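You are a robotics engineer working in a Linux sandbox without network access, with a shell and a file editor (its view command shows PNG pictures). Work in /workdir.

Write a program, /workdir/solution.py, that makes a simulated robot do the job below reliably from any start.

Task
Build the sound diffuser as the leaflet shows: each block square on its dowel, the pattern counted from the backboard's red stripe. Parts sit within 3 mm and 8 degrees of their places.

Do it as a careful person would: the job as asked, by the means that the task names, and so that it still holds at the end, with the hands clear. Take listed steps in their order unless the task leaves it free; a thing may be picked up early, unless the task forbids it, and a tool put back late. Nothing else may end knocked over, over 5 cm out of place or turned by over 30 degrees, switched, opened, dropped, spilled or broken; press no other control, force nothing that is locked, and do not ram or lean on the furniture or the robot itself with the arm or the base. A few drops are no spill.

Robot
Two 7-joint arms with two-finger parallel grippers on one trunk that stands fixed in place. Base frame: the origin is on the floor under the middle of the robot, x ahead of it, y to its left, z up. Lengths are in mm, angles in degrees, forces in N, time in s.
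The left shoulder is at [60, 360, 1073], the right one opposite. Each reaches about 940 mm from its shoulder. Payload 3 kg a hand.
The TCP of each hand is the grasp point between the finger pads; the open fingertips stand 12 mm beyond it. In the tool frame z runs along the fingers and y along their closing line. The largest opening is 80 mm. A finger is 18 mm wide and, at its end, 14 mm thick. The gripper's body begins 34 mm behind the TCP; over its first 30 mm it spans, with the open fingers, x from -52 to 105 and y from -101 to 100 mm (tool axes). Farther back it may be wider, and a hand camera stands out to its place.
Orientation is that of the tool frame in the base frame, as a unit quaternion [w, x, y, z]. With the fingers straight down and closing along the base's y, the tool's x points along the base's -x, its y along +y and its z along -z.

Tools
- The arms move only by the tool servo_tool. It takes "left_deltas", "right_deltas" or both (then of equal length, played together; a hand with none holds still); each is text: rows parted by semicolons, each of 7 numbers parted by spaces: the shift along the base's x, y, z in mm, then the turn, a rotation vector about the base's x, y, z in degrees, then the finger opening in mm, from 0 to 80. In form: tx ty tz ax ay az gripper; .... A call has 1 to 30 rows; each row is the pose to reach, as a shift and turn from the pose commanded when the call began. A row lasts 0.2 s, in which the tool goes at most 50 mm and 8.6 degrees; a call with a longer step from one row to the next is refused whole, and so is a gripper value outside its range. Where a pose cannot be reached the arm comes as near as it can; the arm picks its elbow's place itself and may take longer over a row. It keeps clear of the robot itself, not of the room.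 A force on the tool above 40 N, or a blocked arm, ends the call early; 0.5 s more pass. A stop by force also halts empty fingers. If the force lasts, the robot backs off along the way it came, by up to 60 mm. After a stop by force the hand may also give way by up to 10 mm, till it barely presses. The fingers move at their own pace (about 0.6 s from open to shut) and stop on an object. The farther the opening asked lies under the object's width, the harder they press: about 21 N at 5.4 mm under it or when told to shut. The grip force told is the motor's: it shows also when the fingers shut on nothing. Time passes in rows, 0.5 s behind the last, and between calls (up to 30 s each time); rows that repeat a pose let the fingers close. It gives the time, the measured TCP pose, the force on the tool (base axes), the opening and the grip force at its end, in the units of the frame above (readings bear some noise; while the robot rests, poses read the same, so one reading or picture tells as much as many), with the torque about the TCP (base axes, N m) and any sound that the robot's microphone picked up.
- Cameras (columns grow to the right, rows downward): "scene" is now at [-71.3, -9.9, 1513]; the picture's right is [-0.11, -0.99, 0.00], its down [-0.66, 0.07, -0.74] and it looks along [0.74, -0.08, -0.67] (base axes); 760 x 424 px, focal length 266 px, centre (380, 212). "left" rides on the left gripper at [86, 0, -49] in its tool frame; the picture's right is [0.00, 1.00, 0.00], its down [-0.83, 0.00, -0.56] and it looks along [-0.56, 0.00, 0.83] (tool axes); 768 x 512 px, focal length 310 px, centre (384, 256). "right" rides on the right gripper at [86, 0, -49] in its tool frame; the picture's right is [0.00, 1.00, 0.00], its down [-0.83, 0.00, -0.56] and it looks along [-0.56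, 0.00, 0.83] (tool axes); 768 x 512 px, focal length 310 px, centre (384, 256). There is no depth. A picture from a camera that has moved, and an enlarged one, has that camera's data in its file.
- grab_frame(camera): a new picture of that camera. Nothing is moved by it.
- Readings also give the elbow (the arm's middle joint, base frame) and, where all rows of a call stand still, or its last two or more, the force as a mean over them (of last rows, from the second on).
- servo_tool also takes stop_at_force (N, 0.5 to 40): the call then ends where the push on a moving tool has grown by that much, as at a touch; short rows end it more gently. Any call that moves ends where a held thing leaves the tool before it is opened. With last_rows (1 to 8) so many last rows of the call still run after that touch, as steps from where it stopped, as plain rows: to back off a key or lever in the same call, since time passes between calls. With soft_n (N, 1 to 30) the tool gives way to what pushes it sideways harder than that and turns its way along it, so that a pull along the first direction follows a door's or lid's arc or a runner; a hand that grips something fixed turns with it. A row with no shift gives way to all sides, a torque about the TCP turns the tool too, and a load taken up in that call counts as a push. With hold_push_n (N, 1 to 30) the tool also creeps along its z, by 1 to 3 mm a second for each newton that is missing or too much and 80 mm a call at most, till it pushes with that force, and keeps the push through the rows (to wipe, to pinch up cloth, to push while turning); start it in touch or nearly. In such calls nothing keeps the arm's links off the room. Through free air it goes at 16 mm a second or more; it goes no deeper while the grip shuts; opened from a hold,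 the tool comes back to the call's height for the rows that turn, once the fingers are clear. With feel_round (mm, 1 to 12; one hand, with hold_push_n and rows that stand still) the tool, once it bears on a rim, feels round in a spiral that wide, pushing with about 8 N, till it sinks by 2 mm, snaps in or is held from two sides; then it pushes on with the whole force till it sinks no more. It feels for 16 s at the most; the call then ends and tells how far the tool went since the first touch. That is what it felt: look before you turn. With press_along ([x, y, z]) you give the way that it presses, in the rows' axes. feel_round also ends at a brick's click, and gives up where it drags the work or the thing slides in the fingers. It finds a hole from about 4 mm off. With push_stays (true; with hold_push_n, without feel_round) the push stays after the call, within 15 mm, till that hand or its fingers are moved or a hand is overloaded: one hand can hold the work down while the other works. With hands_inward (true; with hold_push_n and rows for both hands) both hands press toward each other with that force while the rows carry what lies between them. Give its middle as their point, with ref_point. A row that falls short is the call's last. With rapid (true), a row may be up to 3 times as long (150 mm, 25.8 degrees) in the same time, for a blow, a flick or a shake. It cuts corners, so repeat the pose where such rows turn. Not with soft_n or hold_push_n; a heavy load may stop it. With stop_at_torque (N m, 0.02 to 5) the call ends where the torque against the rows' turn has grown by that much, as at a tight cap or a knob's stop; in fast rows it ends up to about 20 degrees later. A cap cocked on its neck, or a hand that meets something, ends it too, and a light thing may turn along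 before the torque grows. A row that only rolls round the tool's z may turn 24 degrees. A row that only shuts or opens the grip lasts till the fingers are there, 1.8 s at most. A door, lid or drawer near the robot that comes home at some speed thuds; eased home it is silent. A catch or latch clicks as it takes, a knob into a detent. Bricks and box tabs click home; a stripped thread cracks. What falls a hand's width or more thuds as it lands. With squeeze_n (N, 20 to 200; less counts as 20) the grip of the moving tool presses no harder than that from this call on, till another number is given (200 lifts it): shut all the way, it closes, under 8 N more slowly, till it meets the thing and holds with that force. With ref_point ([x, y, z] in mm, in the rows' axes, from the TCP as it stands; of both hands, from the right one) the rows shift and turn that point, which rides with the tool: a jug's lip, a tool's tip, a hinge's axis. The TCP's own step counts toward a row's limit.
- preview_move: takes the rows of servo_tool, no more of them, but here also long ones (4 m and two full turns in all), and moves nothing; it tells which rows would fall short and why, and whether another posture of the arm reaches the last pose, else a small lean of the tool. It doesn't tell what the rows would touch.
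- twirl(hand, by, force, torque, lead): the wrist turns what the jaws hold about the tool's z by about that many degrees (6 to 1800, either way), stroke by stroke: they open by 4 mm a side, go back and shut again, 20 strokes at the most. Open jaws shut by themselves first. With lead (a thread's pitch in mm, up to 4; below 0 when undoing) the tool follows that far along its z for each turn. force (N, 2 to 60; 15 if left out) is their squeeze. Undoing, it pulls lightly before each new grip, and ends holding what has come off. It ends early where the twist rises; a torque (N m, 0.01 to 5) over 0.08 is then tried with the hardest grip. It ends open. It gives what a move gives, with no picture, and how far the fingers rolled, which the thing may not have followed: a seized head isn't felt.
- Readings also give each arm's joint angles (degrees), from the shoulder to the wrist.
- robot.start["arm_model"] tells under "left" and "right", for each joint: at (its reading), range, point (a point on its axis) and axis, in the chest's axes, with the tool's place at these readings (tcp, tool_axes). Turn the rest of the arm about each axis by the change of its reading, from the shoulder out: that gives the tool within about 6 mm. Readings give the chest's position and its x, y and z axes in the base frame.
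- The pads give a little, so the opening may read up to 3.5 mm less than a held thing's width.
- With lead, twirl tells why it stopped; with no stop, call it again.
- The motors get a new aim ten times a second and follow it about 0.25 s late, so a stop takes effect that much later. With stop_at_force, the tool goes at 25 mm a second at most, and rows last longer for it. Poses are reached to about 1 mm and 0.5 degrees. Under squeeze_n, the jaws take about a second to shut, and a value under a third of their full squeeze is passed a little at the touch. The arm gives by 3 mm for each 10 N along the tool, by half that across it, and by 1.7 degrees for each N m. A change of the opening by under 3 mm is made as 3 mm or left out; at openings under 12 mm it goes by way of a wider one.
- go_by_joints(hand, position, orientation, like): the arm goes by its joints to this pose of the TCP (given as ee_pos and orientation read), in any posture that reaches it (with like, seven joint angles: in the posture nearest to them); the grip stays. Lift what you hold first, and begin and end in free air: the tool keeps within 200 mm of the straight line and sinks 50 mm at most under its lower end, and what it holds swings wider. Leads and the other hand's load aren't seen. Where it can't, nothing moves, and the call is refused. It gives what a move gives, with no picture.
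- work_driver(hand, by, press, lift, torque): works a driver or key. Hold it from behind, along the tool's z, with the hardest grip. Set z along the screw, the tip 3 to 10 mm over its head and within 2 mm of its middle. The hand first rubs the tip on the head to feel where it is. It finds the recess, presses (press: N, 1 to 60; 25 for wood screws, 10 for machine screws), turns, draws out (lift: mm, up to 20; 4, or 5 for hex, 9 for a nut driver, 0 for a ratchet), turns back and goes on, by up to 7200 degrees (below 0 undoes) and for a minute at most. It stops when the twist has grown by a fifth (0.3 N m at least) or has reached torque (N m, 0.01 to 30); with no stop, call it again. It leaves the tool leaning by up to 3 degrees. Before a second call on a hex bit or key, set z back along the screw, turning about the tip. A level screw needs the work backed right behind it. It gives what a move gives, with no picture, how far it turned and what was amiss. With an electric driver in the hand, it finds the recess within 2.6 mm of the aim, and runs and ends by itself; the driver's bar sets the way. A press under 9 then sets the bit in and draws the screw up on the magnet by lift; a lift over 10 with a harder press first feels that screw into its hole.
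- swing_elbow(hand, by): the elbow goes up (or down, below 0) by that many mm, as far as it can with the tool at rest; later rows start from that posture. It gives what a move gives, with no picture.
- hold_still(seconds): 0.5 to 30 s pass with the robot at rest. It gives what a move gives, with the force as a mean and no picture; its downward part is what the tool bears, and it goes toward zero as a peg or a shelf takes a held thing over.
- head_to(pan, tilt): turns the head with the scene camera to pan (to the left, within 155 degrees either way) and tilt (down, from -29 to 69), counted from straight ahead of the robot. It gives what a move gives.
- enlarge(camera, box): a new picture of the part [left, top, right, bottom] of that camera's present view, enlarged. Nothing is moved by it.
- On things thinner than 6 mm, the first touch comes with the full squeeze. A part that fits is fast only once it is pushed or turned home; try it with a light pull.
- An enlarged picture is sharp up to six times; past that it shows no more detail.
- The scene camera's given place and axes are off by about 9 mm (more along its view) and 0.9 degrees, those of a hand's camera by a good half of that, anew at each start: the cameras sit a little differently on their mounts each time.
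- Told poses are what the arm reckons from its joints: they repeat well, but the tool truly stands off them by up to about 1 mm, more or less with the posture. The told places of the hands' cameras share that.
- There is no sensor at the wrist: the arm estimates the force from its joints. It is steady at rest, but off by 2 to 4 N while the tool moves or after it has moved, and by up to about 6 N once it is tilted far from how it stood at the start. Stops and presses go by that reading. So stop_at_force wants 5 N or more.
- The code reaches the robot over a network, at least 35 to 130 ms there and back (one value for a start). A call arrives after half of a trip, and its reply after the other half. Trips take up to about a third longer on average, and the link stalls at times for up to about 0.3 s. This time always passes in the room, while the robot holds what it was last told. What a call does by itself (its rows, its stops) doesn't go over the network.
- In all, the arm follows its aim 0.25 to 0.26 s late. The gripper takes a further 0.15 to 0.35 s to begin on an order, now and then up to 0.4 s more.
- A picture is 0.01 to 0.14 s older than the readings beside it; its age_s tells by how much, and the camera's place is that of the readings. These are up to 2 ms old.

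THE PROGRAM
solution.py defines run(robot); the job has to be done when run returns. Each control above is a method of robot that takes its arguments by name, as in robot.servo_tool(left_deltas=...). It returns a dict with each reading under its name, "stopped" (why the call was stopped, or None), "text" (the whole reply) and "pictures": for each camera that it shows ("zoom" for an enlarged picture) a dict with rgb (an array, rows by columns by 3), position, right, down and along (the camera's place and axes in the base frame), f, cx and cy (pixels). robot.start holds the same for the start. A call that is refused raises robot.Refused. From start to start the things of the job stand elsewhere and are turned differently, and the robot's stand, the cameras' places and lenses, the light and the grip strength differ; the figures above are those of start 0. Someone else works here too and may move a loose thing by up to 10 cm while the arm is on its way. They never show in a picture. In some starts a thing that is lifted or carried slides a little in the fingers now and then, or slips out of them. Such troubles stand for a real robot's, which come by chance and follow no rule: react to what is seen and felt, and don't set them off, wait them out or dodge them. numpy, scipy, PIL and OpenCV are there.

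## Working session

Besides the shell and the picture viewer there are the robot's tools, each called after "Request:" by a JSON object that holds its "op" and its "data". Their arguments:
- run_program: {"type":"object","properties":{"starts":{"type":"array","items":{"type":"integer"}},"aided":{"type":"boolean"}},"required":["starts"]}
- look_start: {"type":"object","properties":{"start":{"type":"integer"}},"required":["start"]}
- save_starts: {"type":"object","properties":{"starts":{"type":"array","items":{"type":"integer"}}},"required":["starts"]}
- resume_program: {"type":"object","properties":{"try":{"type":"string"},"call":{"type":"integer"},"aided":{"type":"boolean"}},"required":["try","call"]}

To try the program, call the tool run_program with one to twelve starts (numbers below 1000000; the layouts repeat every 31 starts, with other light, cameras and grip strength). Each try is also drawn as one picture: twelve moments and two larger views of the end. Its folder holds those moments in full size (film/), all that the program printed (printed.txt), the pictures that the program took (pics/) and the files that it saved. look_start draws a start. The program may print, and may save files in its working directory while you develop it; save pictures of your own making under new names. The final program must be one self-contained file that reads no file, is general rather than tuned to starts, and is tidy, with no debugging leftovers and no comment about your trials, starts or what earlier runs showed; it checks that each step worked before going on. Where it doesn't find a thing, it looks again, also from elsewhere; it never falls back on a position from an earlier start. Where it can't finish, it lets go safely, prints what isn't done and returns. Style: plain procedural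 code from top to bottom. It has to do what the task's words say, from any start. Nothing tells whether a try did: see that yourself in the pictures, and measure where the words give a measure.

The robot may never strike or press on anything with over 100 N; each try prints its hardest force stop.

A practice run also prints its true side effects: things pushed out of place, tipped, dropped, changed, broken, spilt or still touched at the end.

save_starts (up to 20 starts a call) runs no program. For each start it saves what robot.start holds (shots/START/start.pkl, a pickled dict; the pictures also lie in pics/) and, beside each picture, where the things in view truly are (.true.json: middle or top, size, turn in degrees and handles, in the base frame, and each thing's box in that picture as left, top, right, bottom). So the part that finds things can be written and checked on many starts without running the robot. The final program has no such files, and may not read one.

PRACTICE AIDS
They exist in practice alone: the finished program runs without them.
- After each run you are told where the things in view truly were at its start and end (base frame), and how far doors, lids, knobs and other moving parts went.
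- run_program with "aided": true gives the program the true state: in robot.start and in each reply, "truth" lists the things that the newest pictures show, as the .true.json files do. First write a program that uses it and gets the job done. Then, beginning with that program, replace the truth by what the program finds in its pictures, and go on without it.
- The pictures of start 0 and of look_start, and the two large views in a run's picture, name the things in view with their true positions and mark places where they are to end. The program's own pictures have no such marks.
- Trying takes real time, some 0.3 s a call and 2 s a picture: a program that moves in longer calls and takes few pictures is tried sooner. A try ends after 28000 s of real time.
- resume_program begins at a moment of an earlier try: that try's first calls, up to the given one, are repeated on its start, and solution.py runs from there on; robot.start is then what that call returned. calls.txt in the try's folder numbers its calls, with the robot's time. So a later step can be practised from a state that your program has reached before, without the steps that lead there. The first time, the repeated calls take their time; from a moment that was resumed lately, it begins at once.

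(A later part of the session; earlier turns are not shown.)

```bash
cd /workdir; cat src/p4*.py src/p5*.py
```

```text
# ---------------------------------------------------------------- pictures

# Each label's typical log(red / green), log(green / blue) and brightness, with the table taken as grey.
SWATCHES = ((PLAIN, 0.0, 0.0, 4.3), (BLUE, -0.30, -0.24, 4.0), (BLUE, -0.18, -0.19, 4.8), (GREEN, -0.25, 0.22, 4.2),
            (TAN, 0.17, 0.38, 4.3), (TAN, 0.06, 0.26, 5.4), (BROWN, 0.29, 0.16, 4.2), (BROWN, 0.45, 0.40, 3.4),
            (BROWN, 0.26, 0.20, 2.4), (ORANGE, 0.55, 0.58, 5.0), (ORANGE, 0.68, 0.95, 3.6), (ORANGE, 0.30, 0.85, 5.2),
            (RED, 0.92, 0.14, 4.3))
OPPONENT = np.array([[1, -1, 0], [0, 1, -1], [1 / 3, 1 / 3, 1 / 3]], np.float32)
CORNERS = np.array(list(itertools.product((-1.0, 1.0), repeat=3)))
LATTICE = np.array(list(itertools.product((-1.0, 0.0, 1.0), repeat=3)))


def box(low, high):
    """A box along the axes, as its frame and its half sizes."""
    return frame(np.add(low, high) / 2), np.abs(np.subtract(high, low)) / 2


def finger_boxes(gap):
    """The fingers in the tool's frame."""
    inner = gap / 2
    return [box((-wide, side * (inner + near), low), (wide, side * (inner + far), high)) for side in (-1, 1)
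            for wide, near, far, low, high in ((9, 0, 14, -12, 12), (10.5, 6, 26, -34, -10))]


def camera_frame(view):
    return view["told"] @ state["mount"][view["camera"]]


def pixels(view, points):
    """Where points of the base frame lie in the picture, and their depth."""
    camera = camera_frame(view)
    local = (points - camera[:3, 3]) @ camera[:3, :3]
    depth = np.maximum(local[..., 2], 1.0)
    return view["f"] * local[..., :2] / depth[..., None] + view["centre"], depth


def onto_level(view, spots, level):
    """Where the rays through these pixels meet a level plane."""
    camera = camera_frame(view)
    rays = np.column_stack([(spots - view["centre"]) / view["f"], np.ones(len(spots))]) @ camera[:3, :3].T
    return camera[:3, 3] + rays * ((level - camera[2, 3]) / np.minimum(rays[:, 2:], -1e-3))


def look_up(image, spots):
    """The image's values at the nearest pixels; spots outside it get the rim's."""
    high, wide = image.shape[:2]
    index = np.clip(spots[..., 1] + 0.5, 0, high - 1).astype(int) * wide + np.clip(spots[..., 0] + 0.5, 0, wide - 1).astype(int)
    return image.reshape(high * wide, *image.shape[2:]).take(index, axis=0)


def paint_box(image, view, f, half, value):
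    spots, depth = pixels(view, apply(f, CORNERS * half))
    if depth.min() > 5:
        cv2.fillConvexPoly(image, cv2.convexHull(spots.round().astype(np.int32)), value)


def told_frame(picture):
    axes = np.column_stack([picture["right"], picture["down"], picture["along"]])
    return frame(picture["position"], Rotation.from_matrix(axes).as_rotvec(degrees=True))


def make_view(camera, picture):
    """A picture with its camera's data and a colour label for each pixel."""
    told = told_frame(picture)
    rgb = np.asarray(picture["rgb"], np.float32)
    tone = np.log(cv2.GaussianBlur(rgb, (0, 0), 1.0) + 4) @ OPPONENT.T
    view = {"camera": camera, "told": told, "f": picture["f"], "centre": np.array([picture["cx"], picture["cy"]]) - 0.5,
            "sharp": cv2.GaussianBlur(rgb, (0, 0), 0.7), "tone": tone, "own": []}
    if camera not in state["cast"]:
        greys = tone[(np.abs(tone[..., :2]).max(2) < 0.2) & (tone[..., 2] > 4.1) & (tone[..., 2] < 5.3)]
        state["cast"][camera] = np.median(greys[:, :2], 0) if len(greys) else np.zeros(2)
    tone[..., :2] -= state["cast"][camera]
    swatches = np.array(SWATCHES, np.float32)
    distances = [((tone - s[1:]) ** 2) @ np.float32([1, 1, 0.008]) for s in swatches]
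    label = swatches[np.argmin(distances, 0), 0].astype(np.uint8)
    label[(label == PLAIN) & (view["sharp"][..., :2].min(2) > 247)] = TAN
    label[[0, -1]] = label[:, [0, -1]] = HIDDEN
    view["label"], view["plain_label"] = label, label.copy()
    if camera in SIDE:
        view["tool"] = told @ state["tool_from_camera"][camera]
        view["own"] = [(view["tool"] @ f, half) for f, half in finger_boxes(state["gap"][camera])]
        for f, half in view["own"]:
            paint_box(label, view, f, half + 1, HIDDEN)
    return view


def grab(robot, camera):
    return make_view(camera, robot.grab_frame(camera=camera)["pictures"][camera])


def enlarged(robot, view, points):
    """A new picture of the part of the present view in which the points lie."""
    high, wide = view["label"].shape
    spots = pixels(view, np.asarray(points, float))[0]
    low = np.clip(spots.min(0), 0, (wide - 40, high - 40))
    part = [int(v) for v in (*low, *np.clip(spots.max(0), low + 40, (wide, high)))]
    return make_view(view["camera"], robot.enlarge(camera=view["camera"], box=part)["pictures"]["zoom"])


# ---------------------------------------------------------------- fitting boxes to pictures
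# A shape is a list of pieces (frame within the shape, half sizes, colour).

EDGES = np.array([(a, b) for a, b in itertools.combinations(range(8), 2) if np.abs(CORNERS[a] - CORNERS[b]).sum() == 2])
EDGE_FACES = np.array([[axis + 3 * (CORNERS[a, axis] > 0) for axis in range(3) if CORNERS[a, axis] == CORNERS[b, axis]]
                       for a, b in EDGES])
BOARD_SHAPE = [(*box((-100, -110, -BOARD_THICK), (100, 110, 0)), TAN), (*box((-96, -106, 0), (96, -90, 0.1)), RED)]


def half_size(colour):
    return np.array([WIDTH, WIDTH, HEIGHT[colour]]) / 2


def block_shape(colour):
    return [(np.eye(4), half_size(colour), colour)]


def outline(view, frames, half, count):
    """Points along the edges of boxes as the view shows them. For each edge in sight: its box, its number, whether
    it bounds the silhouette, its outward normal in the picture, and its points' pixels and depths."""
    local = (inverse(camera_frame(view)) @ frames).astype(np.float32)
    eye = -np.einsum("nij,ni->nj", local[:, :3, :3], local[:, :3, 3])
    facing = np.hstack([eye < -half, eye > half])[:, EDGE_FACES].sum(2)
    which, edge = np.nonzero(facing)
    corners = np.float32(CORNERS * half) @ np.swapaxes(local[:, :3, :3], 1, 2) + local[:, None, :3, 3]
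    start, end = corners[which, EDGES[edge, 0]], corners[which, EDGES[edge, 1]]
    line = np.cross(start, end)
    outward = np.where((line * local[which, :3, 3]).sum(1) > 0, -1, 1) / (np.hypot(line[:, 0], line[:, 1]) + 1e-9)
    points = start[:, None] + (end - start)[:, None] * np.float32((np.arange(count) + 0.5) / count)[:, None]
    depth = np.maximum(points[..., 2], 1)
    spots = points[..., :2] * (view["f"] / depth)[..., None] + np.float32(view["centre"])
    return which, edge, facing[which, edge] == 1, np.float32(line[:, :2] * outward[:, None]), spots, depth


def match(views, shape, frames, reach, count=3):
    """How well the shape at each of the frames explains the pictures, from below 0 to about 1: its colour should lie
    just inside each edge, and something else at most reach away on the other side."""
    gain, weight = np.zeros((2, len(frames)))
    for view, (place, half, colour) in itertools.product(views, shape):
        which, _, bounds, normal, spots, depth = outline(view, frames @ place, half, count)
        across = normal[:, None] * np.maximum(reach * view["f"] / depth, 1.6)[..., None]
        inner = look_up(view["label"], spots - across)
        step = look_up(view["tone"], spots - across) - look_up(view["tone"], spots + across)
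        contrast = np.minimum(np.sqrt(step ** 2 @ np.float32([36, 36, 12])), 1)
        own, bare, shown = inner == colour, (inner == PLAIN) | (inner == GREEN), inner != HIDDEN
        worth = np.where(bounds, 1.0, 0.5)
        gain += np.bincount(which, (own * (0.3 + 0.7 * contrast) - 0.5 * bare).sum(1) * worth, len(frames))
        weight += np.bincount(which, (0.5 * shown + 0.5 * (own | bare)).sum(1) * worth, len(frames))
    return gain / (weight + 0.5 * count)


def search(score, start, spread, reaches, axes=None, tries=120):
    """Improve a frame by rounds of random trials that score(frames, reach) judges.
    The spread (three shifts, three turns) is along the given axes."""
    axes = np.eye(3) if axes is None else axes[:3, :3]
    random, spread, best = np.random.default_rng(0), np.array(spread, float), start
    for reach in reaches:
        changes = random.normal(size=(tries, 6)) * spread
        changes[0] = 0
        in_base = (changes.reshape(-1, 3) @ axes.T).reshape(-1, 6)
        top = np.argsort(-score(nudged(best, in_base), reach))[:max(tries // 20, 4)]
        best = nudged(best, in_base[top].mean(0))
        spread = 0.45 * spread + 0.45 * changes[top].std(0)
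    return best


def screened(eye, points, boxes, margin):
    """Which points the boxes hide from the eye."""
    hidden = np.zeros(len(points), bool)
    for f, half in boxes:
        origin = (eye - f[:3, 3]) @ f[:3, :3]
        rays = (points - eye) @ f[:3, :3] + 1e-9
        a, b = (-half - margin - origin) / rays, (half + margin - origin) / rays
        enter, leave = np.minimum(a, b).max(1), np.maximum(a, b).min(1)
        hidden |= (enter < leave) & (enter < 1) & (leave > 0)
    return hidden


def edge_samples(view, f, shape, screens, dowels):
    """The points on the shape's edges that the view can see: their places within the shape, normals and colours."""
    eye = camera_frame(view)[:3, 3]
    solid = [(f @ place, half) for place, half, _ in shape if half[2] > 10]
    samples = []
    for place, half, colour in shape:
        count = 24 if half[0] > WIDTH else 9
        _, edge, _, normal, _, _ = outline(view, (f @ place)[None], half, count)
        start, end = CORNERS[EDGES[edge, 0]], CORNERS[EDGES[edge, 1]]
        upper = (start[:, 2] > 0) | (len(shape) == 1)
        points = (start[:, None] + (end - start)[:, None] * np.linspace(0.08, 0.92, count)[:, None])[upper] * half
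        points = apply(place, points.reshape(-1, 3))
        others = [(g, h) for g, h in solid if not np.allclose(g, f @ place)]
        keep = ~screened(eye, apply(f, points), others + screens + view["own"], 1.0)
        samples.append((points[keep], np.repeat(normal[upper], count, 0)[keep], np.full(keep.sum(), colour)))
    for foot in dowels:
        sight = apply(inverse(f), [eye])[0] - foot
        if np.hypot(*sight[:2]) > 0.35 * sight[2]:
            aside = DOWEL_RADIUS * np.cross(UP, sight) / np.hypot(*sight[:2])
            points = np.array([foot + side * aside + UP * z for side in (1, -1) for z in (4, 7, 10)])
            spots = pixels(view, apply(f, points))[0]
            along = np.repeat(spots[[2, 5]] - spots[[0, 3]], 3, 0)
            keep = ~screened(eye, apply(f, points), solid + screens + view["own"], 2.0)
            normal = along[:, ::-1] * (1, -1) / np.linalg.norm(along, axis=1, keepdims=True).clip(1e-6)
            samples.append((points[keep], normal[keep], np.full(keep.sum(), TAN)))
    points, normals, colours = (np.concatenate(part) for part in zip(*samples))
    spots, depth = pixels(view, apply(f, points))
    inside = (depth > 20) & (spots > 6).all(1) & (spots < np.array(view["label"].shape[::-1]) - 7).all(1)
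    return points[inside], normals[inside], colours[inside]


def find_edges(view, f, shape, window, screens, dowels=()):
    """The picture's edges within window of the shape's: (view, points, normals, pixels), and how many were sought."""
    points, normals, colours = edge_samples(view, f, shape, screens, dowels)
    if not len(points):
        return (view, points, normals, np.zeros((0, 2))), 0
    spots, depth = pixels(view, apply(f, points))
    span = np.maximum(window * view["f"] / depth, 2.5)
    steps = np.linspace(-1, 1, 21)
    lines = spots[:, None] + normals[:, None] * (span[:, None] * steps)[..., None]
    along = (normals[:, ::-1] * (1, -1))[:, None]
    profile = sum(cv2.remap(view["sharp"], np.float32(lines + k * along), None, cv2.INTER_CUBIC) for k in (-1.5, 0, 1.5)) / 3
    slope = np.linalg.norm(np.gradient(profile, axis=1) @ OPPONENT.T * (1.5, 1.5, 1), axis=2)
    slope /= (span * (steps[1] - steps[0]) * (profile.mean((1, 2)) + 15))[:, None]
    peaks = (slope[:, 1:-1] >= slope[:, :-2]) & (slope[:, 1:-1] > slope[:, 2:])
    at = (peaks * slope[:, 1:-1] * np.exp(-steps[1:-1] ** 2)).argmax(1) + 1
    rows = np.arange(len(points))
    before, peak, after = slope[rows, at - 1], slope[rows, at], slope[rows, at + 1]
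    offset = steps[at] + (steps[1] - steps[0]) * (before - after) / (2 * (before - 2 * peak + after) - 1e-9)
    found = spots + normals * (offset * span)[:, None]
    beside = [(look_up(view["label"], found + k * normals) == colours) | (colours == ANY) for k in (-5, -3, 3)]
    good = peaks[rows, at - 1] & (peak > 0.022) & np.any(beside, 0)
    return (view, points[good], normals[good], found[good]), len(points)


def edge_errors(f, found):
    """How far the shape's edges lie from those found, in pixels."""
    return np.concatenate([((pixels(view, apply(f, points))[0] - spots) * normals).sum(1)
                           for view, points, normals, spots in found])


def fit(views, start, shape, spread, windows, screens=(), dowels=(), axes=None):
    """Lay the shape's edges onto the pictures' edges, staying near the start by the spread along the given axes.
    Gives the frame and the share of the edge points in sight that agree with it."""
    axes = np.eye(3) if axes is None else axes[:3, :3]
    basis = np.kron(np.eye(2), axes) * np.array(spread, float)
    change, sought = np.zeros(6), 0
    for window in windows:
        found, counts = zip(*[find_edges(view, nudged(start, basis @ change), shape, window, list(screens), dowels)
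                              for view in views])
        sought = sum(counts)
        for _ in range(4):
            errors = edge_errors(nudged(start, basis @ change), found)
            slopes = np.column_stack([edge_errors(nudged(start, basis @ (change + 0.01 * e)), found) - errors
                                      for e in np.eye(6)]) / 0.01
            weighted = slopes.T / (1 + (errors / max(0.5 * window, 0.7)) ** 2)
            change -= np.linalg.solve(weighted @ slopes + np.eye(6), weighted @ errors + change)
    best = nudged(start, basis @ change)
    return best, (np.abs(edge_errors(best, found)) < 1.5).sum() / (sought + 5)


# ---------------------------------------------------------------- finding the board and calibrating the cameras on it

def placed_blocks():
    return [block for block in state["blocks"] if block["dowel"]]


def loose_blocks(besides=None):
    return [block for block in state["blocks"] if not block["dowel"] and block is not besides]


def block_box(block):
    return block["frame"], half_size(block["colour"])


def board_shape():
    """The board with the blocks that are on it."""
    return BOARD_SHAPE + [(block["seat"], half_size(block["colour"]), block["colour"]) for block in placed_blocks()]


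def free_dowels():
    return [dowel for dowel in DOWELS if all(block["dowel"] != dowel for block in placed_blocks())]


def set_board(f):
    state["board"] = f
    for block in placed_blocks():
        block["frame"] = f @ block["seat"]
< truncated lines 287-301 >
...for view in views], 0)
    votes = np.sqrt(seen).mean(1)
    best = search(partial(match, views, board_shape(), count=8), frames[votes.argmax()], (10, 10, 4, 0, 0, 4), (8, 8, 7, 6, 5, 4, 3))
    return best if (seen[votes.argmax()] > 0).mean() > 0.6 else None


def fit_board(views, start, spread, screens):
    """The board's frame fitted to the views, and the share of its edges that agree."""
    return fit(views, start, board_shape(), spread, (4, 3, 2, 1.5), screens, [DOWELS[dowel] for dowel in free_dowels()])


def calibrate(views, board):
    """Find how the cameras truly sit on their mounts from several views of the board. Gives the board's frame,
    or None if the views don't agree."""
    found = []
    for view in views:
        rough = search(partial(match, [view], BOARD_SHAPE, count=10), board, (12, 12, 8, 0, 0, 1.5), (8, 8, 7, 6, 5, 4, 3, 2), tries=200)
        fine, share = fit([view], rough, BOARD_SHAPE, (5, 5, 8, 1, 1, 1), (4, 3, 2), dowels=DOWELS.values())
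        if share > 0.35:
            found.append(find_edges(view, fine, BOARD_SHAPE, 2, [], DOWELS.values())[0])
    cameras = ["scene", *SIDE]
    if any(sum(part[0]["camera"] == hand for part in found) < 3 for hand in SIDE):
        return None
    mount_spread = np.array([[6, 6, 9, 0.7, 0.7, 0.7]] + 2 * [[4, 4, 5, 0.4, 0.4, 0.4]])
    arm_spread = np.array([0.4, 0.4, 0.4, 0.03, 0.03, 0.03])

    def unpack(values):
        mounts = values[4:22].reshape(3, 6) * mount_spread
        state["mount"].update(zip(cameras, frame(mounts[:, :3], mounts[:, 3:])))
        return nudged(board, [*values[:3], 0, 0, values[3]])

    def errors(values):
        seen = nudged(unpack(values), values[22:].reshape(-1, 6) * arm_spread)
        off = np.concatenate([edge_errors(f, [part]) for f, part in zip(seen, found)])
        return np.concatenate([np.arcsinh(2 * off) / 2, values[4:]])

    values = least_squares(errors, np.zeros(22 + 6 * len(found)), max_nfev=40, x_scale="jac").x
    board = unpack(values)
    return board if np.abs(values[22:]).max() < 6 else None


# ---------------------------------------------------------------- finding the blocks

def separation(frames, half, other, other_half):
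    """The widest gap between boxes and another box along any separating axis; below 0 where they overlap."""
    local = inverse(other) @ frames
    turn, shift = local[..., :3, :3], local[..., :3, 3]
    size = np.abs(turn)
    gap = np.maximum((np.abs(shift) - size @ half - other_half).max(-1),
                     (np.abs(np.einsum("...i,...ij->...j", shift, turn)) - other_half @ size - half).max(-1))
    for i, j in itertools.product(range(3), repeat=2):
        a, b, c, d = (i + 1) % 3, (i + 2) % 3, (j + 1) % 3, (j + 2) % 3
        room = (np.abs(shift[..., b] * turn[..., a, j] - shift[..., a] * turn[..., b, j])
                - other_half[a] * size[..., b, j] - other_half[b] * size[..., a, j]
                - half[c] * size[..., i, d] - half[d] * size[..., i, c])
        length = np.hypot(turn[..., a, j], turn[..., b, j])
        gap = np.where(length > 0.05, np.maximum(gap, room / np.maximum(length, 0.05)), gap)
    return gap


def likely_middles(views):
    """For each colour, the points over the table that could lie inside a block: no view sees bare table near them."""
    middle = state["board"][:3, 3]
    grid = np.stack(np.meshgrid(np.arange(440, 1080, 8.0), middle[1] + np.arange(-760, 760, 8.0),
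                                state["table"] + np.arange(16, 170, 8.0)), -1).reshape(-1, 3)
    vetoes, votes = np.zeros(len(grid)), np.zeros((len(grid), HIDDEN + 1))
    for view in views:
        bare = cv2.medianBlur(np.uint8(np.isin(view["label"], (PLAIN, GREEN))), 5)
        spots, depth = pixels(view, grid)
        label = look_up(view["label"], spots)
        room = look_up(cv2.distanceTransform(1 - bare, cv2.DIST_L2, 3), spots) * depth / view["f"]
        vetoes += (room < 8) & (label != HIDDEN)
        votes[np.arange(len(grid)), label] += 1
        keep = vetoes < 2
        grid, vetoes, votes = grid[keep], vetoes[keep], votes[keep]
    shown = votes[:, :HIDDEN].sum(1)
    return {colour: grid[(votes[:, colour] >= 2 + vetoes) & (votes[:, colour] >= 0.3 * shown)] for colour in STEPS}


def uncovered(views, blocks):
    """The views with these blocks blanked out."""
    views = [dict(view, label=view["label"].copy()) for view in views]
    for view, block in itertools.product(views, blocks):
        paint_box(view["label"], view, *block_box(block), HIDDEN)
    return views


def showing(views, f):
    """The views in which the place of the frame lies, or nearly so."""
    kept = []
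    for view in views:
        spot, depth = pixels(view, f[:3, 3])
        if depth > 30 and (np.abs(spot - np.array(view["label"].shape[::-1]) / 2) < np.array(view["label"].shape[::-1]) / 2 + 10).all():
            kept.append(view)
    return kept


def trial_frames(middles, count, random):
    """Blocks at these middles: some standing, some lying, some askew."""
    tips = random.choice([0.0, 90.0, -1.0], count, p=[0.5, 0.35, 0.15])
    askew = tips < 0
    tips[askew] = random.uniform(10, 90, askew.sum())
    places = middles[random.integers(len(middles), size=count)] + random.uniform(-4, 4, (count, 3))
    return (frame(places, random.uniform(0, 360, (count, 1)) * UP) @ frame(turn=tips[:, None] * (1, 0, 0))
            @ frame(turn=(askew * random.uniform(0, 90, count))[:, None] * UP))


def levelled(f):
    """The frame set exactly level if it nearly is, and whether it is."""
    axis = f[:3, np.abs(f[2, :3]).argmax()]
    tip = np.degrees(np.cross(axis * np.sign(axis[2]), UP))
    is_level = np.linalg.norm(tip) < 3.5
    return nudged(f, (0, 0, 0, *(tip * is_level))), is_level


def refined(views, f, colour, others):
    """The block's frame fitted to the edges that the other blocks leave in sight."""
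    views, screens = showing(views, f), [block_box(block) for block in others]
    if not views:
        return f
    f, is_level = levelled(fit(views, f, block_shape(colour), (6, 6, 6, 10, 10, 10), (4, 3, 2), screens)[0])
    tip = 0.01 if is_level else 5
    return fit(views, f, block_shape(colour), (4, 4, 4, tip, tip, 5), (2, 1.5), screens)[0]


def evidence(views, f, colour, others):
    """How surely the views show this block here, from 0 to 1: its edges are the picture's, its inside has its colour."""
    screens = [block_box(block) for block in others]
    agree = sought = own = shown = 0
    for view in showing(views, f):
        found, count = find_edges(view, f, block_shape(colour), 6, screens)
        scale = view["f"] / pixels(view, f[:3, 3])[1]
        agree += (np.abs(edge_errors(f, [found])) < max(1.2 * scale, 1.2)).sum()
        sought += count
        points = apply(f, LATTICE * (half_size(colour) - 4))
        labels = look_up(view["label"], pixels(view, points)[0])[~screened(camera_frame(view)[:3, 3], points, screens, 1)]
        own += (labels == colour).sum()
        shown += (labels != HIDDEN).sum()
    return agree / (sought + 8) * own / (shown + 1)


def best_block_near(views, middles, colour, others, random):
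    """The block of this colour that best fits the views round these points, and the evidence for it."""
    frames = trial_frames(middles, 700, random)
    score = partial(match, showing(views, frames[0]), block_shape(colour))
    scores = score(frames, 5, count=2)
    kinds = np.digitize(np.abs(frames[:, 2, 2]), (0.01, 0.99))
    starts = [frames[np.where(kinds == kind, scores, -9).argmax()] for kind in range(3)]
    trials = np.array([search(score, f, (4, 4, 4, 6, 6, 10), (5, 4, 3, 3), tries=80) for f in starts])
    scores = score(trials, 2.5)
    fits = [refined(views, f, colour, others) for f in trials[scores > scores.max() - 0.12]]
    return max(((evidence(views, f, colour, others), f) for f in fits), key=lambda pair: pair[0])


def is_supported(f, half, blocks):
    """Whether a block here would rest on the table, on something flat or on another block."""
    lowest = apply(f, CORNERS * half)[:, 2].min() - state["table"]
    gaps = [separation(f, half, *block_box(block)) for block in blocks]
    return lowest > -6 and min(gaps, default=9) > -4 and (lowest < 38 or min(gaps, default=9) < 4)


def find_blocks(views, known):
    """The known blocks together with those others that the views show, up to four of each colour."""
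    blocks, random = list(known), np.random.default_rng(0)
    middles = likely_middles(views)
    for (effort, enough), colour in itertools.product(((4000, 0.7), (12000, 0.6), (30000, 0.5)), STEPS[::-1]):
        half, places = half_size(colour), middles[colour]
        missing = 4 - sum(block["colour"] == colour for block in blocks)
        for f, size in map(block_box, blocks):
            places = places[(np.abs(apply(inverse(f), places)) > size + 8).any(1)]
        if not missing or not len(places):
            continue
        frames = trial_frames(places, min(effort, 10 * len(places)), random)
        lowest = apply(frames, CORNERS * half)[..., 2].min(1) - state["table"]
        scores = match(uncovered(views, blocks), block_shape(colour), frames, 6, count=2) - 0.15 * (np.abs(lowest - 10) > 18)
        finds = []
        while len(frames) and len(finds) < missing + 6 and sum(score > enough + 0.1 for score, _ in finds) < missing:
            middle = frames[scores.argmax(), :3, 3]
            around = np.vstack([middle, places[np.linalg.norm(places - middle, axis=1) < 18]])
            finds.append(best_block_near(views, around, colour, blocks, random))
            keep = np.linalg.norm(frames[:, :3, 3] - middle, axis=1) > 25
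            keep &= (np.abs(apply(inverse(finds[-1][1]), frames[:, :3, 3])) > half + 8).any(1)
            frames, scores = frames[keep], scores[keep]
        for score, f in sorted(finds, key=lambda pair: -pair[0]):
            if missing and score > enough and is_supported(f, half, blocks):
                blocks.append({"colour": colour, "frame": f, "sure": 0.0, "dowel": None})
                missing -= 1
    for block in blocks[len(known):]:
        block["frame"] = refined(views, block["frame"], block["colour"], [b for b in blocks if b is not block])
    return blocks



def find_hole(views, block):
    """Turn the block's frame so that its z points away from the hole, as far as the views show its ends."""
    f, verdict = block["frame"], 0.0
    screens = [block_box(other) for other in state["blocks"] if other is not block]
    ring = apply(frame(turn=UP * np.arange(0, 360, 30)[:, None]), [(11, 0, 0)])[:, 0]
    for view, end in itertools.product(views, (1, -1)):
        eye, middle = camera_frame(view)[:3, 3], UP * end * HEIGHT[block["colour"]] / 2
        sight = apply(inverse(f), [eye])[0] - middle
        points = apply(f, middle + np.vstack([ring, 2.5 * LATTICE[1::3]]))
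        spots, depth = pixels(view, points)
        detail = end * sight[2] / np.linalg.norm(sight) * view["f"] / depth.mean()
        if detail > 0.25 and not (screened(eye, points, screens, 2) | (look_up(view["label"], spots) == HIDDEN)).any():
            shade = look_up(view["tone"], spots)[:, 2]
            darker = np.median(shade[:len(ring)]) - shade[len(ring):].min()
            verdict += end * min(detail, 1.5) * np.clip((0.25 - darker) / 0.15, -2, 1)
    block["sure"] = block["sure"] + verdict
    if block["sure"] + 0.1 * f[2, 2] < 0:
        block["frame"], block["sure"] = f @ frame(turn=(180, 0, 0)), -block["sure"]


def flat_spots(views):
    """Points on the table, each with its distance from the nearest rim of a mat, of the table or of a flat thing."""
    xs, ys = np.arange(420, 1000, 4.0), state["board"][1, 3] + np.arange(-700, 700, 4.0)
    grid = np.stack(np.meshgrid(xs, ys, [state["table"] + 4]), -1)[:, :, 0]
    shown, rims, pale = np.zeros((3, len(ys), len(xs)))
    kernel = np.ones((3, 3), np.uint8)
    for view in uncovered(views, state["blocks"]):
        spots = pixels(view, grid)[0]
        label, tone = look_up(view["label"], spots), cv2.medianBlur(look_up(view["tone"], spots), 3)
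        clear = cv2.erode(np.uint8(label != HIDDEN), kernel, iterations=2)
        if (label == PLAIN).any():
            shown += clear
            rims += clear * (cv2.morphologyEx(tone, cv2.MORPH_GRADIENT, kernel) @ (2.0, 2.0, 1.0) > 0.3)
            pale += clear * (label == PLAIN) * (tone[..., 2] > np.percentile(tone[label == PLAIN, 2], 80) - 0.5)
    _, patches, sizes, _ = cv2.connectedComponentsWithStats(np.uint8((pale > 0.7 * shown) & (shown > 1)))
    bare = np.argwhere((patches > 0) & (sizes[patches, cv2.CC_STAT_AREA] > 600))[:, ::-1]
    taken = [(block["frame"][:2, 3] - grid[0, 0, :2]) / 4 for block in state["blocks"]]
    top = np.zeros(shown.shape, np.uint8)
    cv2.fillConvexPoly(top, cv2.convexHull(np.vstack([bare, *taken]).astype(np.int32)), 1)
    room = 4 * cv2.distanceTransform(top * np.uint8(rims <= 0.35 * shown), cv2.DIST_L2, 3)
    return grid[::4, ::4].reshape(-1, 3), room[::4, ::4].ravel()


def edge_score(view, colour, frames, reach):
    """How much more of the length of the block's edges, at each of the frames, lies on edges of the picture than not."""
    which, _, bounds, normal, spots, depth = outline(view, frames, half_size(colour), 10)
    across = normal[:, None] * (reach * view["f"] / depth)[..., None]
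    near, far = ((look_up(view["tone"], spots - k * across) - look_up(view["tone"], spots + k * across)) for k in (1, 2.5))
    contrast, beyond = (np.sqrt(step ** 2 @ np.float32([2, 2, 1])) for step in (near, far - near))
    sharp = np.clip((contrast - 0.5 * beyond) / 0.12, 0, 1)
    wrong = np.isin(look_up(view["label"], spots - 2 * across), (PLAIN, GREEN, RED) + ((BLUE,) if colour != BLUE else STEPS[1::2]))
    shown = look_up(view["label"], spots) != HIDDEN
    length = np.linalg.norm(spots[:, -1] - spots[:, 0], axis=1)
    return np.bincount(which, (shown * (sharp - 0.4 - 0.3 * wrong * bounds[:, None])).mean(1) * length, len(frames))


def fit_held(view, colour, expected, askew):
    """The frame of a block between the fingers, where it may have slid and turned, and the share of its edges that agree.
    The camera looks between the fingers, so they hide nothing of it."""
    view = dict(view, own=[], label=view["plain_label"])
    tool, shape, random = view["tool"], [(np.eye(4), half_size(colour), ANY)], np.random.default_rng(0)
    spread = np.array((4, 1, 4, 6, 6, 6) if askew else (4, 1, 4, 0.7, 4, 0.7))
    changes = random.normal(size=(6000, 6)) * spread * (1, 0.3, 1, 1, 2, 1) * random.choice((0.5, 1, 2), (6000, 1))
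    changes[:, 3::2] *= askew
    trials = tool @ frame(changes[:, :3], changes[:, 3:]) @ inverse(tool) @ expected
    starts = [expected, *trials[np.argsort(-edge_score(view, colour, trials, 1.5))[:8]]]
    fits = [fit([view], start, shape, spread, (2.5, 1.5, 1), axes=tool) for start in starts]
    scores = edge_score(view, colour, np.array([f for f, _ in fits]), 0.8)
    scores[0] += 25
    return fits[scores.argmax()]
```

```bash
cd /workdir; sed -n 20,45p src/p5_find.py; cat src/p6*.py src/p7*.py
```

```text
def free_dowels():
    return [dowel for dowel in DOWELS if all(block["dowel"] != dowel for block in placed_blocks())]


def set_board(f):
    state["board"] = f
    for block in placed_blocks():
        block["frame"] = f @ block["seat"]


def spot_board(views):
    """The board's rough frame, found by its red stripe, or None."""
    level = state["table"] + BOARD_THICK
    seeds = np.vstack([onto_level(view, np.argwhere(view["label"] == RED)[:, ::-1], level) for view in views])
    seeds = np.unique((seeds[(seeds[:, 0] > 300) & (seeds[:, 0] < 1100) & (np.abs(seeds[:, 1]) < 700)] / 12).round(), axis=0) * 12
    if not len(seeds):
        return None
    seeds[:, 2] = level
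    frames = (frame(seeds[:, None], UP * np.arange(0, 360, 5)[:, None]) @ frame((0, 98, 0))).reshape(-1, 4, 4)
    marks = [((x, -98, 0), RED) for x in range(-90, 91, 12)] + [(DOWELS[dowel] + (10, 10, 0), TAN) for dowel in free_dowels()]
    marks += [(place[:3, 3] + UP * half[2], colour) for place, half, colour in board_shape()[2:]]
    points, colours = apply(frames, [point for point, _ in marks]), [colour for _, colour in marks]
    seen = np.mean([look_up(view["label"], pixels(view, points)[0]) == colours for view in views], 0)
    votes = np.sqrt(seen).mean(1)
    best = search(partial(match, views, board_shape(), count=8), frames[votes.argmax()], (10, 10, 4, 0, 0, 4), (8, 8, 7, 6, 5, 4, 3))

# ---------------------------------------------------------------- reading the leaflet
# The leaflet's frame lies in the middle of its lower edge, with x to the reader's right and y up the sheet.
# The panel "from above" shows the board at a smaller scale.

SHEET = box((-211, 0, -3), (211, 302, 0))
PANEL = frame((127, 63.5, 0)) @ np.diag([0.47, 0.47, 1, 1])
# The printed colours as the logarithm of their share of the paper's red, green and blue.
INKS = {BROWN: (-1.13, -1.36, -1.44), TAN: (-0.29, -0.45, -0.78), BLUE: (-1.33, -1.07, -0.8), ORANGE: (-0.3, -0.93, -1.46)}


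def rectangle(half_x, half_y, count):
    """Points round a rectangle, and the outward direction at each."""
    outward = np.repeat([[1.0, 0, 0], [0, 1, 0], [-1, 0, 0], [0, -1, 0]], count, 0)
    along = np.cross(UP, outward) * np.tile(np.linspace(-0.9, 0.9, count), 4)[:, None]
    return (outward + along) * (half_x, half_y, 0), outward


def leaflet_match(views, frames, reach):
    """How well the leaflet at each of the frames explains the pictures, up to about 1: the paper is paler than
    what lies round it and than the panel, whose stripe is red."""
    sheet, outward = rectangle(*SHEET[1][:2], 6)
    rim = apply(SHEET[0], sheet)
    panel, away = rectangle(100, 110, 4)
    rims, to_paper = np.vstack([rim, apply(PANEL, panel)]), reach * np.vstack([-outward, away])
    stripe = apply(PANEL, [(x, -98, 0) for x in range(-75, 76, 30)])
    gain, weight = np.zeros((2, len(frames)))
    for view in views:
        paper, other, red = (pixels(view, apply(frames, points))[0] for points in (rims + to_paper, rims - to_paper, stripe))
        shown = (look_up(view["label"], paper) != HIDDEN) & (look_up(view["label"], other) != HIDDEN)
        step = np.log((look_up(view["sharp"], paper)[..., 2] + 4) / (look_up(view["sharp"], other)[..., 2] + 4))
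        gain += (shown * np.clip(step / 0.4, -1, 1)).sum(1) + (look_up(view["label"], red) == RED).sum(1)
        weight += shown.sum(1) + (look_up(view["label"], red) != HIDDEN).sum(1)
    return gain / (weight + 10)


def spot_leaflet(views):
    """The frame of the leaflet that leans back on the table, and how well it matches."""
    middle = state["board"][:3, 3]
    places = [(x, middle[1] + y, state["table"] + 2) for x in range(850, 1200, 10) for y in range(-400, 400, 10)]
    frames = (frame(np.array(places)[:, None], UP * np.arange(-120, -59, 4)[:, None]) @ frame(turn=(60, 0, 0))).reshape(-1, 4, 4)
    rough = frames[leaflet_match(views[:1], frames, 9).argmax()]
    best = search(partial(leaflet_match, views), rough, (8, 8, 4, 0.5, 2, 2), (9, 8, 7, 6, 5, 4, 3, 2.5, 2), tries=400)
    return best, leaflet_match(views, best[None], 4)[0]


def read_pattern(views, leaflet):
    """The colour that the leaflet shows on each dowel, or None if the views leave any doubt."""
    cells = apply(leaflet @ PANEL, np.array(list(DOWELS.values()))[:, None] + 9 * LATTICE[1::3])
    margin = apply(leaflet @ PANEL, rectangle(114, 122, 6)[0])
    votes = np.zeros((len(DOWELS), len(STEPS)))
    for view in views:
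        spots, around = pixels(view, cells)[0], pixels(view, margin)[0]
        around = around[look_up(view["label"], around) != HIDDEN]
        if len(around) >= 6:
            paper = np.percentile(look_up(view["sharp"], around), 70, axis=0)
            ink = np.log((np.median(look_up(view["sharp"], spots), 1) + 4) / (paper + 4))
            unlike = ((ink[:, None] - np.array([INKS[colour] for colour in STEPS])) @ OPPONENT.T) ** 2 @ (1, 1, 0.3)
            votes[np.arange(len(DOWELS)), unlike.argmin(1)] += (look_up(view["label"], spots) != HIDDEN).all(1)
    colours = np.array(STEPS)[votes.argmax(1)]
    if (votes.max(1) > 0.6 * votes.sum(1)).all() and all((colours == colour).sum() == 4 for colour in STEPS):
        return dict(zip(DOWELS, colours.tolist()))
    return None

# ---------------------------------------------------------------- keeping clear of things
# The hand comes and goes from above, so a map of the heights on the table tells what it would touch.

MAP_CORNER, MAP_SIZE = np.array([250.0, -950.0, 0.0]), (1900, 1100)
RELEASE_OPENING = 50.0


def skin(boxes, spacing):
    """Points on the surfaces of boxes."""
    points = []
    for f, half in boxes:
        grid = np.array(list(itertools.product(*[np.linspace(-1, 1, int(2 * h / spacing) + 2) for h in half])))
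        points.append(apply(f, grid[np.abs(grid).max(1) == 1] * half))
    return np.vstack(points)


# The gripper's body, its side box, the camera, the camera's strut and the flange with its lug, in the tool's frame.
HAND = np.vstack([skin([box((-24, -101, -110), (24, 101, -34)), box((-52, -16, -82), (-28, 16, -46)),
                        box((72, -13, -82), (105, 13, -50)), box((28, -10, -104), (76, 10, -82))], 15),
                  skin([box((-40, -40, -260), (40, 40, -108)), box((-36, -90, -150), (36, -40, -110))], 28)])
BOWL = np.array([p / np.linalg.norm(p) for p in LATTICE if p.any() and p[2] <= 0])


def forearm(hand, joints):
    """Points on the underside of the wrist and the forearm."""
    _, points, axes = arm_frames(hand, joints)
    wrist, along, aside = points[:, 5], axes[:, 4], axes[:, 5]
    along = along * np.sign(((points[:, 3] - wrist) * along).sum(1, keepdims=True))
    middles = [wrist + back * along + side * aside for back in (0, 70, 140, 210) for side in (-35, 35)]
    middles.append((wrist + points[:, 6]) / 2)
    return (np.stack(middles, 1)[:, :, None] + 55 * BOWL).reshape(len(joints), -1, 3)


def seat(dowel, colour):
    """The frame of a block on its dowel, within the board's frame."""
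    return frame(DOWELS[dowel] + UP * HEIGHT[colour] / 2)


def fixed_boxes():
    """What stays where it is: the board with its dowels and blocks, and the leaflet in level strips."""
    if state["board"] is None:
        return []
    boxes = [(state["board"] @ BOARD_SHAPE[0][0], BOARD_SHAPE[0][1])]
    boxes += [(state["board"] @ frame(foot), np.array([DOWEL_RADIUS - 1, DOWEL_RADIUS - 1, DOWEL_HEIGHT])) for foot in DOWELS.values()]
    boxes += [(state["leaflet"] @ frame((0, up, -8)), np.array([SHEET[1][0] + 4, 6, 12])) for up in range(0, 310, 10)]
    return boxes + [block_box(block) for block in placed_blocks()]


def height_map(boxes, margin, floor):
    """How high the boxes reach over each square millimetre, each grown sideways by the margin."""
    heights = np.full(MAP_SIZE, floor, np.float32)
    corners = [apply(f, CORNERS * half) for f, half in boxes]
    rim = apply(frame(turn=UP * np.arange(0, 360, 30)[:, None]), [(margin, 0, 0)])[:, 0]
    for points in sorted(corners, key=lambda points: points[:, 2].max()):
        outline_points = ((points - MAP_CORNER)[:, None] + rim).reshape(-1, 3)[:, :2]
        cv2.fillConvexPoly(heights, cv2.convexHull(outline_points.round().astype(np.int32)), max(float(points[:, 2].max()), floor))
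    return heights


def headroom(heights, points):
    """For each set of points, how far its worst one lies above the map."""
    return (points[..., 2] - look_up(heights, points - MAP_CORNER)).min(-1)


def hand_maps(boxes, margin=1.0):
    """The maps for the fingers and for the rest of the hand. Their floors lie above the mats and other flat things."""
    return height_map(boxes, margin, state["table"] + 4), height_map(boxes, margin + 6, state["table"] + 13)


def hand_room(maps, tools, opening, arm=None):
    """How far the hand at each of the frames stays above everything."""
    room = np.minimum(headroom(maps[0], apply(tools, skin(finger_boxes(opening), 8))), headroom(maps[1], apply(tools, HAND)) - 2)
    return room if arm is None else np.minimum(room, headroom(maps[1], arm) - 5)


# ---------------------------------------------------------------- choosing grips and moves
# A grip is the tool's frame within the block's. It works alike from each of the block's four sides.

SIDES = frame(turn=UP * np.arange(0, 360, 90)[:, None])
EXTRA_MOVE, IN_THE_WAY = 30.0, 45.0
FULL_STRETCH = 713.0


def make_grips(colour):
    """The grips for a block, what each costs, and which are plain ones."""
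    top, grips, costs, plain = HEIGHT[colour] / 2, [], [], []
    for lean, out in itertools.product(np.arange(-180, 180, 7.5), (0, 7, 13)):
        levels = [(top - 7, 2), (top - 14, 0)] if abs(lean) < 120 else [(7 - top, 2)]
        for level, cost in levels + [(0, 0)] * bool(55 < abs(lean) < 125):
            grip = tool_frame((-out * np.sign(lean), 0, level), 0, lean)
            touches = (np.abs(apply(grip, HAND)) < half_size(colour) + 4).all(1).any()
            if not touches and (out == 0 or 20 < abs(lean) < 160):
                grips.append(grip), costs.append(cost + out / 2), plain.append(out == 0 and lean % 15 == 0)
    return np.array(grips), np.array(costs), np.array(plain)


def reach_costs(hand, tools):
    """What it costs to hold the tool at these frames and to lift it from there (inf if out of reach), and the joint angles."""
    shoulder = state["chest"] + state["arms"][hand]["point"][1]
    costs, joints = np.full(len(tools), np.inf), np.zeros((len(tools), 7))
    near = np.linalg.norm(tools[:, :3, 3] - 207 * tools[:, :3, 2] - shoulder, axis=1) < FULL_STRETCH + 88
    if near.any():
        joints[near], reached = solve_arm(hand, tools[near])
        wrist = arm_frames(hand, joints[near])[1][:, 5] - shoulder
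        stretch = np.maximum(np.linalg.norm(wrist, axis=1), np.linalg.norm(wrist + 100 * UP, axis=1))
        lean = np.degrees(np.arccos(-tools[near, 2, 2].clip(-1, 1)))
        cost = np.maximum(stretch - 685, 0) ** 2 / 50 + (lean / 16) ** 2 + np.maximum(lean - 45, 0) ** 2 / 12
        costs[near] = np.where(reached & (stretch < FULL_STRETCH), cost + np.abs(joints[near, 6] + 45) / 120, np.inf)
    return costs, joints


def tool_costs(hand, tools, opening, fixed, loose):
    """What it costs to work with the tool at each of the frames: inf where it cannot, more where loose blocks are in the way."""
    costs = np.full(len(tools), np.inf)
    able = np.flatnonzero((tools[:, 2, 2] < -0.38) & (np.abs(tools[:, 2, 1]) < 0.73))
    able = able[hand_room(fixed, tools[able], opening) > 1] if len(able) else able
    costs[able], joints = reach_costs(hand, tools[able])
    able, joints = able[np.isfinite(costs[able])], joints[np.isfinite(costs[able])]
    if len(able):
        arm = forearm(hand, joints)
        room, spare = (hand_room(maps, tools[able], opening, arm) for maps in (fixed, loose))
        costs[able] += np.where(room > 1, np.maximum(10 - np.minimum(room, spare.clip(0)), 0) / 3, np.inf)
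        costs[able] += (spare < 1) * (IN_THE_WAY + np.minimum(-spare, 60) / 6) + 10 * np.abs(tools[able, 2, 1])
    return costs


def grip_costs(poses, grips, wanted, opening, maps):
    """For blocks at the poses: the cost of each wanted grip with each hand (pose, hand, grip), and its tool frame."""
    tools = poses[:, None, None] @ SIDES @ grips[:, None]
    costs = np.full((len(SIDE), *tools.shape[:3]), np.inf)
    for i, hand in enumerate(SIDE):
        costs[i][:, wanted] = tool_costs(hand, tools[:, wanted].reshape(-1, 4, 4), opening, *maps).reshape(len(poses), -1, 4)
    costs = costs.swapaxes(0, 1)
    return costs.min(-1), np.take_along_axis(tools[:, None], costs.argmin(-1)[..., None, None, None], 3)[:, :, :, 0]


def surroundings(block=None):
    """The maps of what is fixed and of the loose blocks besides this one."""
    return hand_maps(fixed_boxes()), hand_maps([block_box(other) for other in loose_blocks(block)], 2.5)


def free_spots(block, radius, keep_out=()):
    """Flat places with so much room round them, the better ones first and well apart."""
    spots, room = state["spots"]
    taken = height_map(fixed_boxes() + [block_box(other) for other in loose_blocks(block)] + list(keep_out), radius + 14, 0.0)
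    spots = spots[(room >= radius - 8) & (look_up(taken, spots - MAP_CORNER) == 0)]
    crowd = sum(np.exp(-np.linalg.norm(spots - other["frame"][:3, 3], axis=1) / 70) for other in loose_blocks(block))
    from_middle = np.abs(spots[:, 1] - state["board"][1, 3])
    order = np.argsort(crowd + np.abs(spots[:, 0] - 640) / 150 + np.abs(from_middle - (450 if len(keep_out) else 0)) / 500)
    chosen = []
    for spot in spots[order]:
        if all(np.linalg.norm(spot - other) > 70 for other in chosen):
            chosen.append(spot)
    return chosen


def resting_poses(spot, colour, lying):
    """A block at the spot, standing in several turns and, if asked for, lying in several."""
    poses = frame(spot + UP * HEIGHT[colour] / 2, UP * np.arange(0, 90, 15)[:, None])
    on_side = frame(spot + UP * WIDTH / 2, UP * np.arange(0, 360, 30)[:, None]) @ frame(turn=(90, 0, 0))
    return np.concatenate([poses, on_side]) if lying else poses


def pick_costs(block, grips, maps, skews):
    """The cost of taking the block with each hand and grip, the tool's frames, and by how much they are askew."""
    poses = nudged(block["frame"], [(0, 0, 0, 0, 0, skew) for skew in skews])
    parts = [grip_costs(pose[None], grips, np.ones(len(grips), bool), pick_opening(skew), maps) for pose, skew in zip(poses, skews)]
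    costs = np.array([part[0][0] + (15 + abs(skew) / 2) * bool(skew) for part, skew in zip(parts, skews)])
    best = costs.argmin(0)
    tools = np.take_along_axis(np.array([part[1][0] for part in parts]), best[None, ..., None, None], 0)[0]
    return costs.min(0), tools, np.array(skews)[best]


def pick_opening(skew):
    return 58.0 + 0.6 * abs(skew)


def as_move(block, total, picks, puts, dowel=None):
    """The cheapest of the totals (goal, hand, grip) as a move."""
    goal, hand, grip = np.unravel_index(total.argmin(), total.shape)
    take, skew, put = picks[1][hand, grip], picks[2][hand, grip], puts[goal, hand, grip]
    hold = inverse(nudged(block["frame"], (0, 0, 0, 0, 0, skew))) @ take
    return {"cost": total.min(), "block": block, "hand": list(SIDE)[hand], "take": take, "skew": skew, "grip": hold,
            "put": put, "goal": put @ inverse(hold), "dowel": dowel}


def staged_move(block, onward, maps, keep_out=()):
    """The first of the moves by which the block, set down and taken anew, gets into one of the grips that cost
    onward (hand, grip). With onward None, the move that just sets it down clear of keep_out."""
    colour = block["colour"]
    grips, own, plain = state["grips"][colour]
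    picks = pick_costs(block, grips, maps, (0, -12, 12, -24, 24))
    wanted = np.isfinite(picks[0]).any(0) | (False if onward is None else np.isfinite(onward).any(0))
    everything, moves = tuple(map(np.maximum, *maps)), []
    for lying in (False, True) if np.isfinite(picks[0]).any() else ():
        for spot in free_spots(block, max(HEIGHT[colour] / 2, 31) if lying else 31, keep_out)[:10]:
            poses = resting_poses(spot, colour, lying)
            costs, tools = grip_costs(poses, grips, wanted | (plain & lying), pick_opening(0) + 2, (everything, everything))
            costs = costs + own / 2
            value = 20.0 * (poses[:, 2, 2] < 0.5) if onward is None else (costs + onward).min((1, 2))
            for _ in range(2):
                again = (costs + value[:, None, None]).min(0) + EXTRA_MOVE
                value = np.minimum(value, (costs + again).min((1, 2)))
            moves.append(as_move(block, picks[0] + costs + value[:, None, None] + EXTRA_MOVE, picks, tools))
            if sum(np.isfinite(move["cost"]) for move in moves) >= 3:
                break
        if any(np.isfinite(move["cost"]) for move in moves):
            break
    return min(moves, key=lambda move: move["cost"], default={"cost": np.inf})


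def blockers(move):
    """The loose blocks in the way of a move, and the room that the hand needs for it as flat boxes."""
    tools = np.array([move["take"], move["put"]])
    arm = forearm(move["hand"], solve_arm(move["hand"], tools)[0])
    openings = (pick_opening(move["skew"]), RELEASE_OPENING)
    found = [block for block in loose_blocks(move["block"])
             if min(hand_room(hand_maps([block_box(block)], 2.5), tools[[i]], openings[i], arm[[i]])[0] for i in range(2)) < 1]
    points = np.hstack([apply(tools, HAND), arm]).reshape(-1, 3)
    points = np.unique((points[points[:, 2] < state["table"] + 150] / 20).round() * (20, 20, 0), axis=0)
    return found, [(frame(point + UP), np.full(3, 15.0)) for point in np.vstack([points, tools[:, :3, 3]])]


def clearing(move, depth=3):
    """The move itself if nothing is in its way, or else one that takes a block out of its way."""
    if not np.isfinite(move["cost"]):
        return None
    found, corridor = blockers(move)
    if not found:
        return move
    asides = [staged_move(block, None, surroundings(block), corridor) for block in found if depth]
    return next(filter(None, (clearing(aside, depth - 1) for aside in sorted(asides, key=lambda aside: aside["cost"]))), None)


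def next_move(colour):
    """The next move toward filling the free dowels of this colour, the hardest one first, or None."""
    grips, own, _ = state["grips"][colour]
    free = [dowel for dowel in free_dowels() if state["pattern"][dowel] == colour]
    goals = np.array([state["board"] @ seat(dowel, colour) for dowel in free])
    every = np.ones(len(grips), bool)
    bare = grip_costs(goals, grips, every, RELEASE_OPENING, (hand_maps(fixed_boxes()), hand_maps([])))[0].min((1, 2))
    for i in np.argsort(-bare):
        moves, later = [], []
        for block in loose_blocks() if np.isfinite(bare[i]) else ():
            if block["colour"] == colour:
                maps = surroundings(block)
                puts, tools = grip_costs(goals[[i]], grips, every, RELEASE_OPENING, maps)
                picks = pick_costs(block, grips, maps, (0,))
                unsure = np.inf if block["sure"] < 0.3 and block["frame"][2, 2] < 0.7 else 0.0
                moves.append(as_move(block, picks[0] + puts + own + unsure, picks, tools, free[i]))
                later.append((picks[0].min(), block, puts[0] + own / 2, maps))
        for ease, block, onward, maps in sorted(later, key=lambda option: option[0]):
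            if min(move["cost"] for move in moves) > min(ease, 20) + onward.min() + EXTRA_MOVE:
                moves.append(staged_move(block, onward, maps))
        move = next(filter(None, map(clearing, sorted(moves, key=lambda move: move["cost"]))), None)
        if move:
            return move
    return None


def early_move():
    """A move that fetches a block which the growing pattern would shut in, or None."""
    for block in loose_blocks():
        if not block.get("judged"):
            later = [(state["board"] @ seat(dowel, colour), half_size(colour))
                     for dowel, colour in state["pattern"].items() if colour <= block["colour"]]
            maps = hand_maps(fixed_boxes() + later), hand_maps([])
            if pick_costs(block, state["grips"][block["colour"]][0], maps, (0,))[0].min() > 25:
                move = clearing(staged_move(block, None, surroundings(block), later))
                if move:
                    return move
            block["judged"] = True
    return None
```

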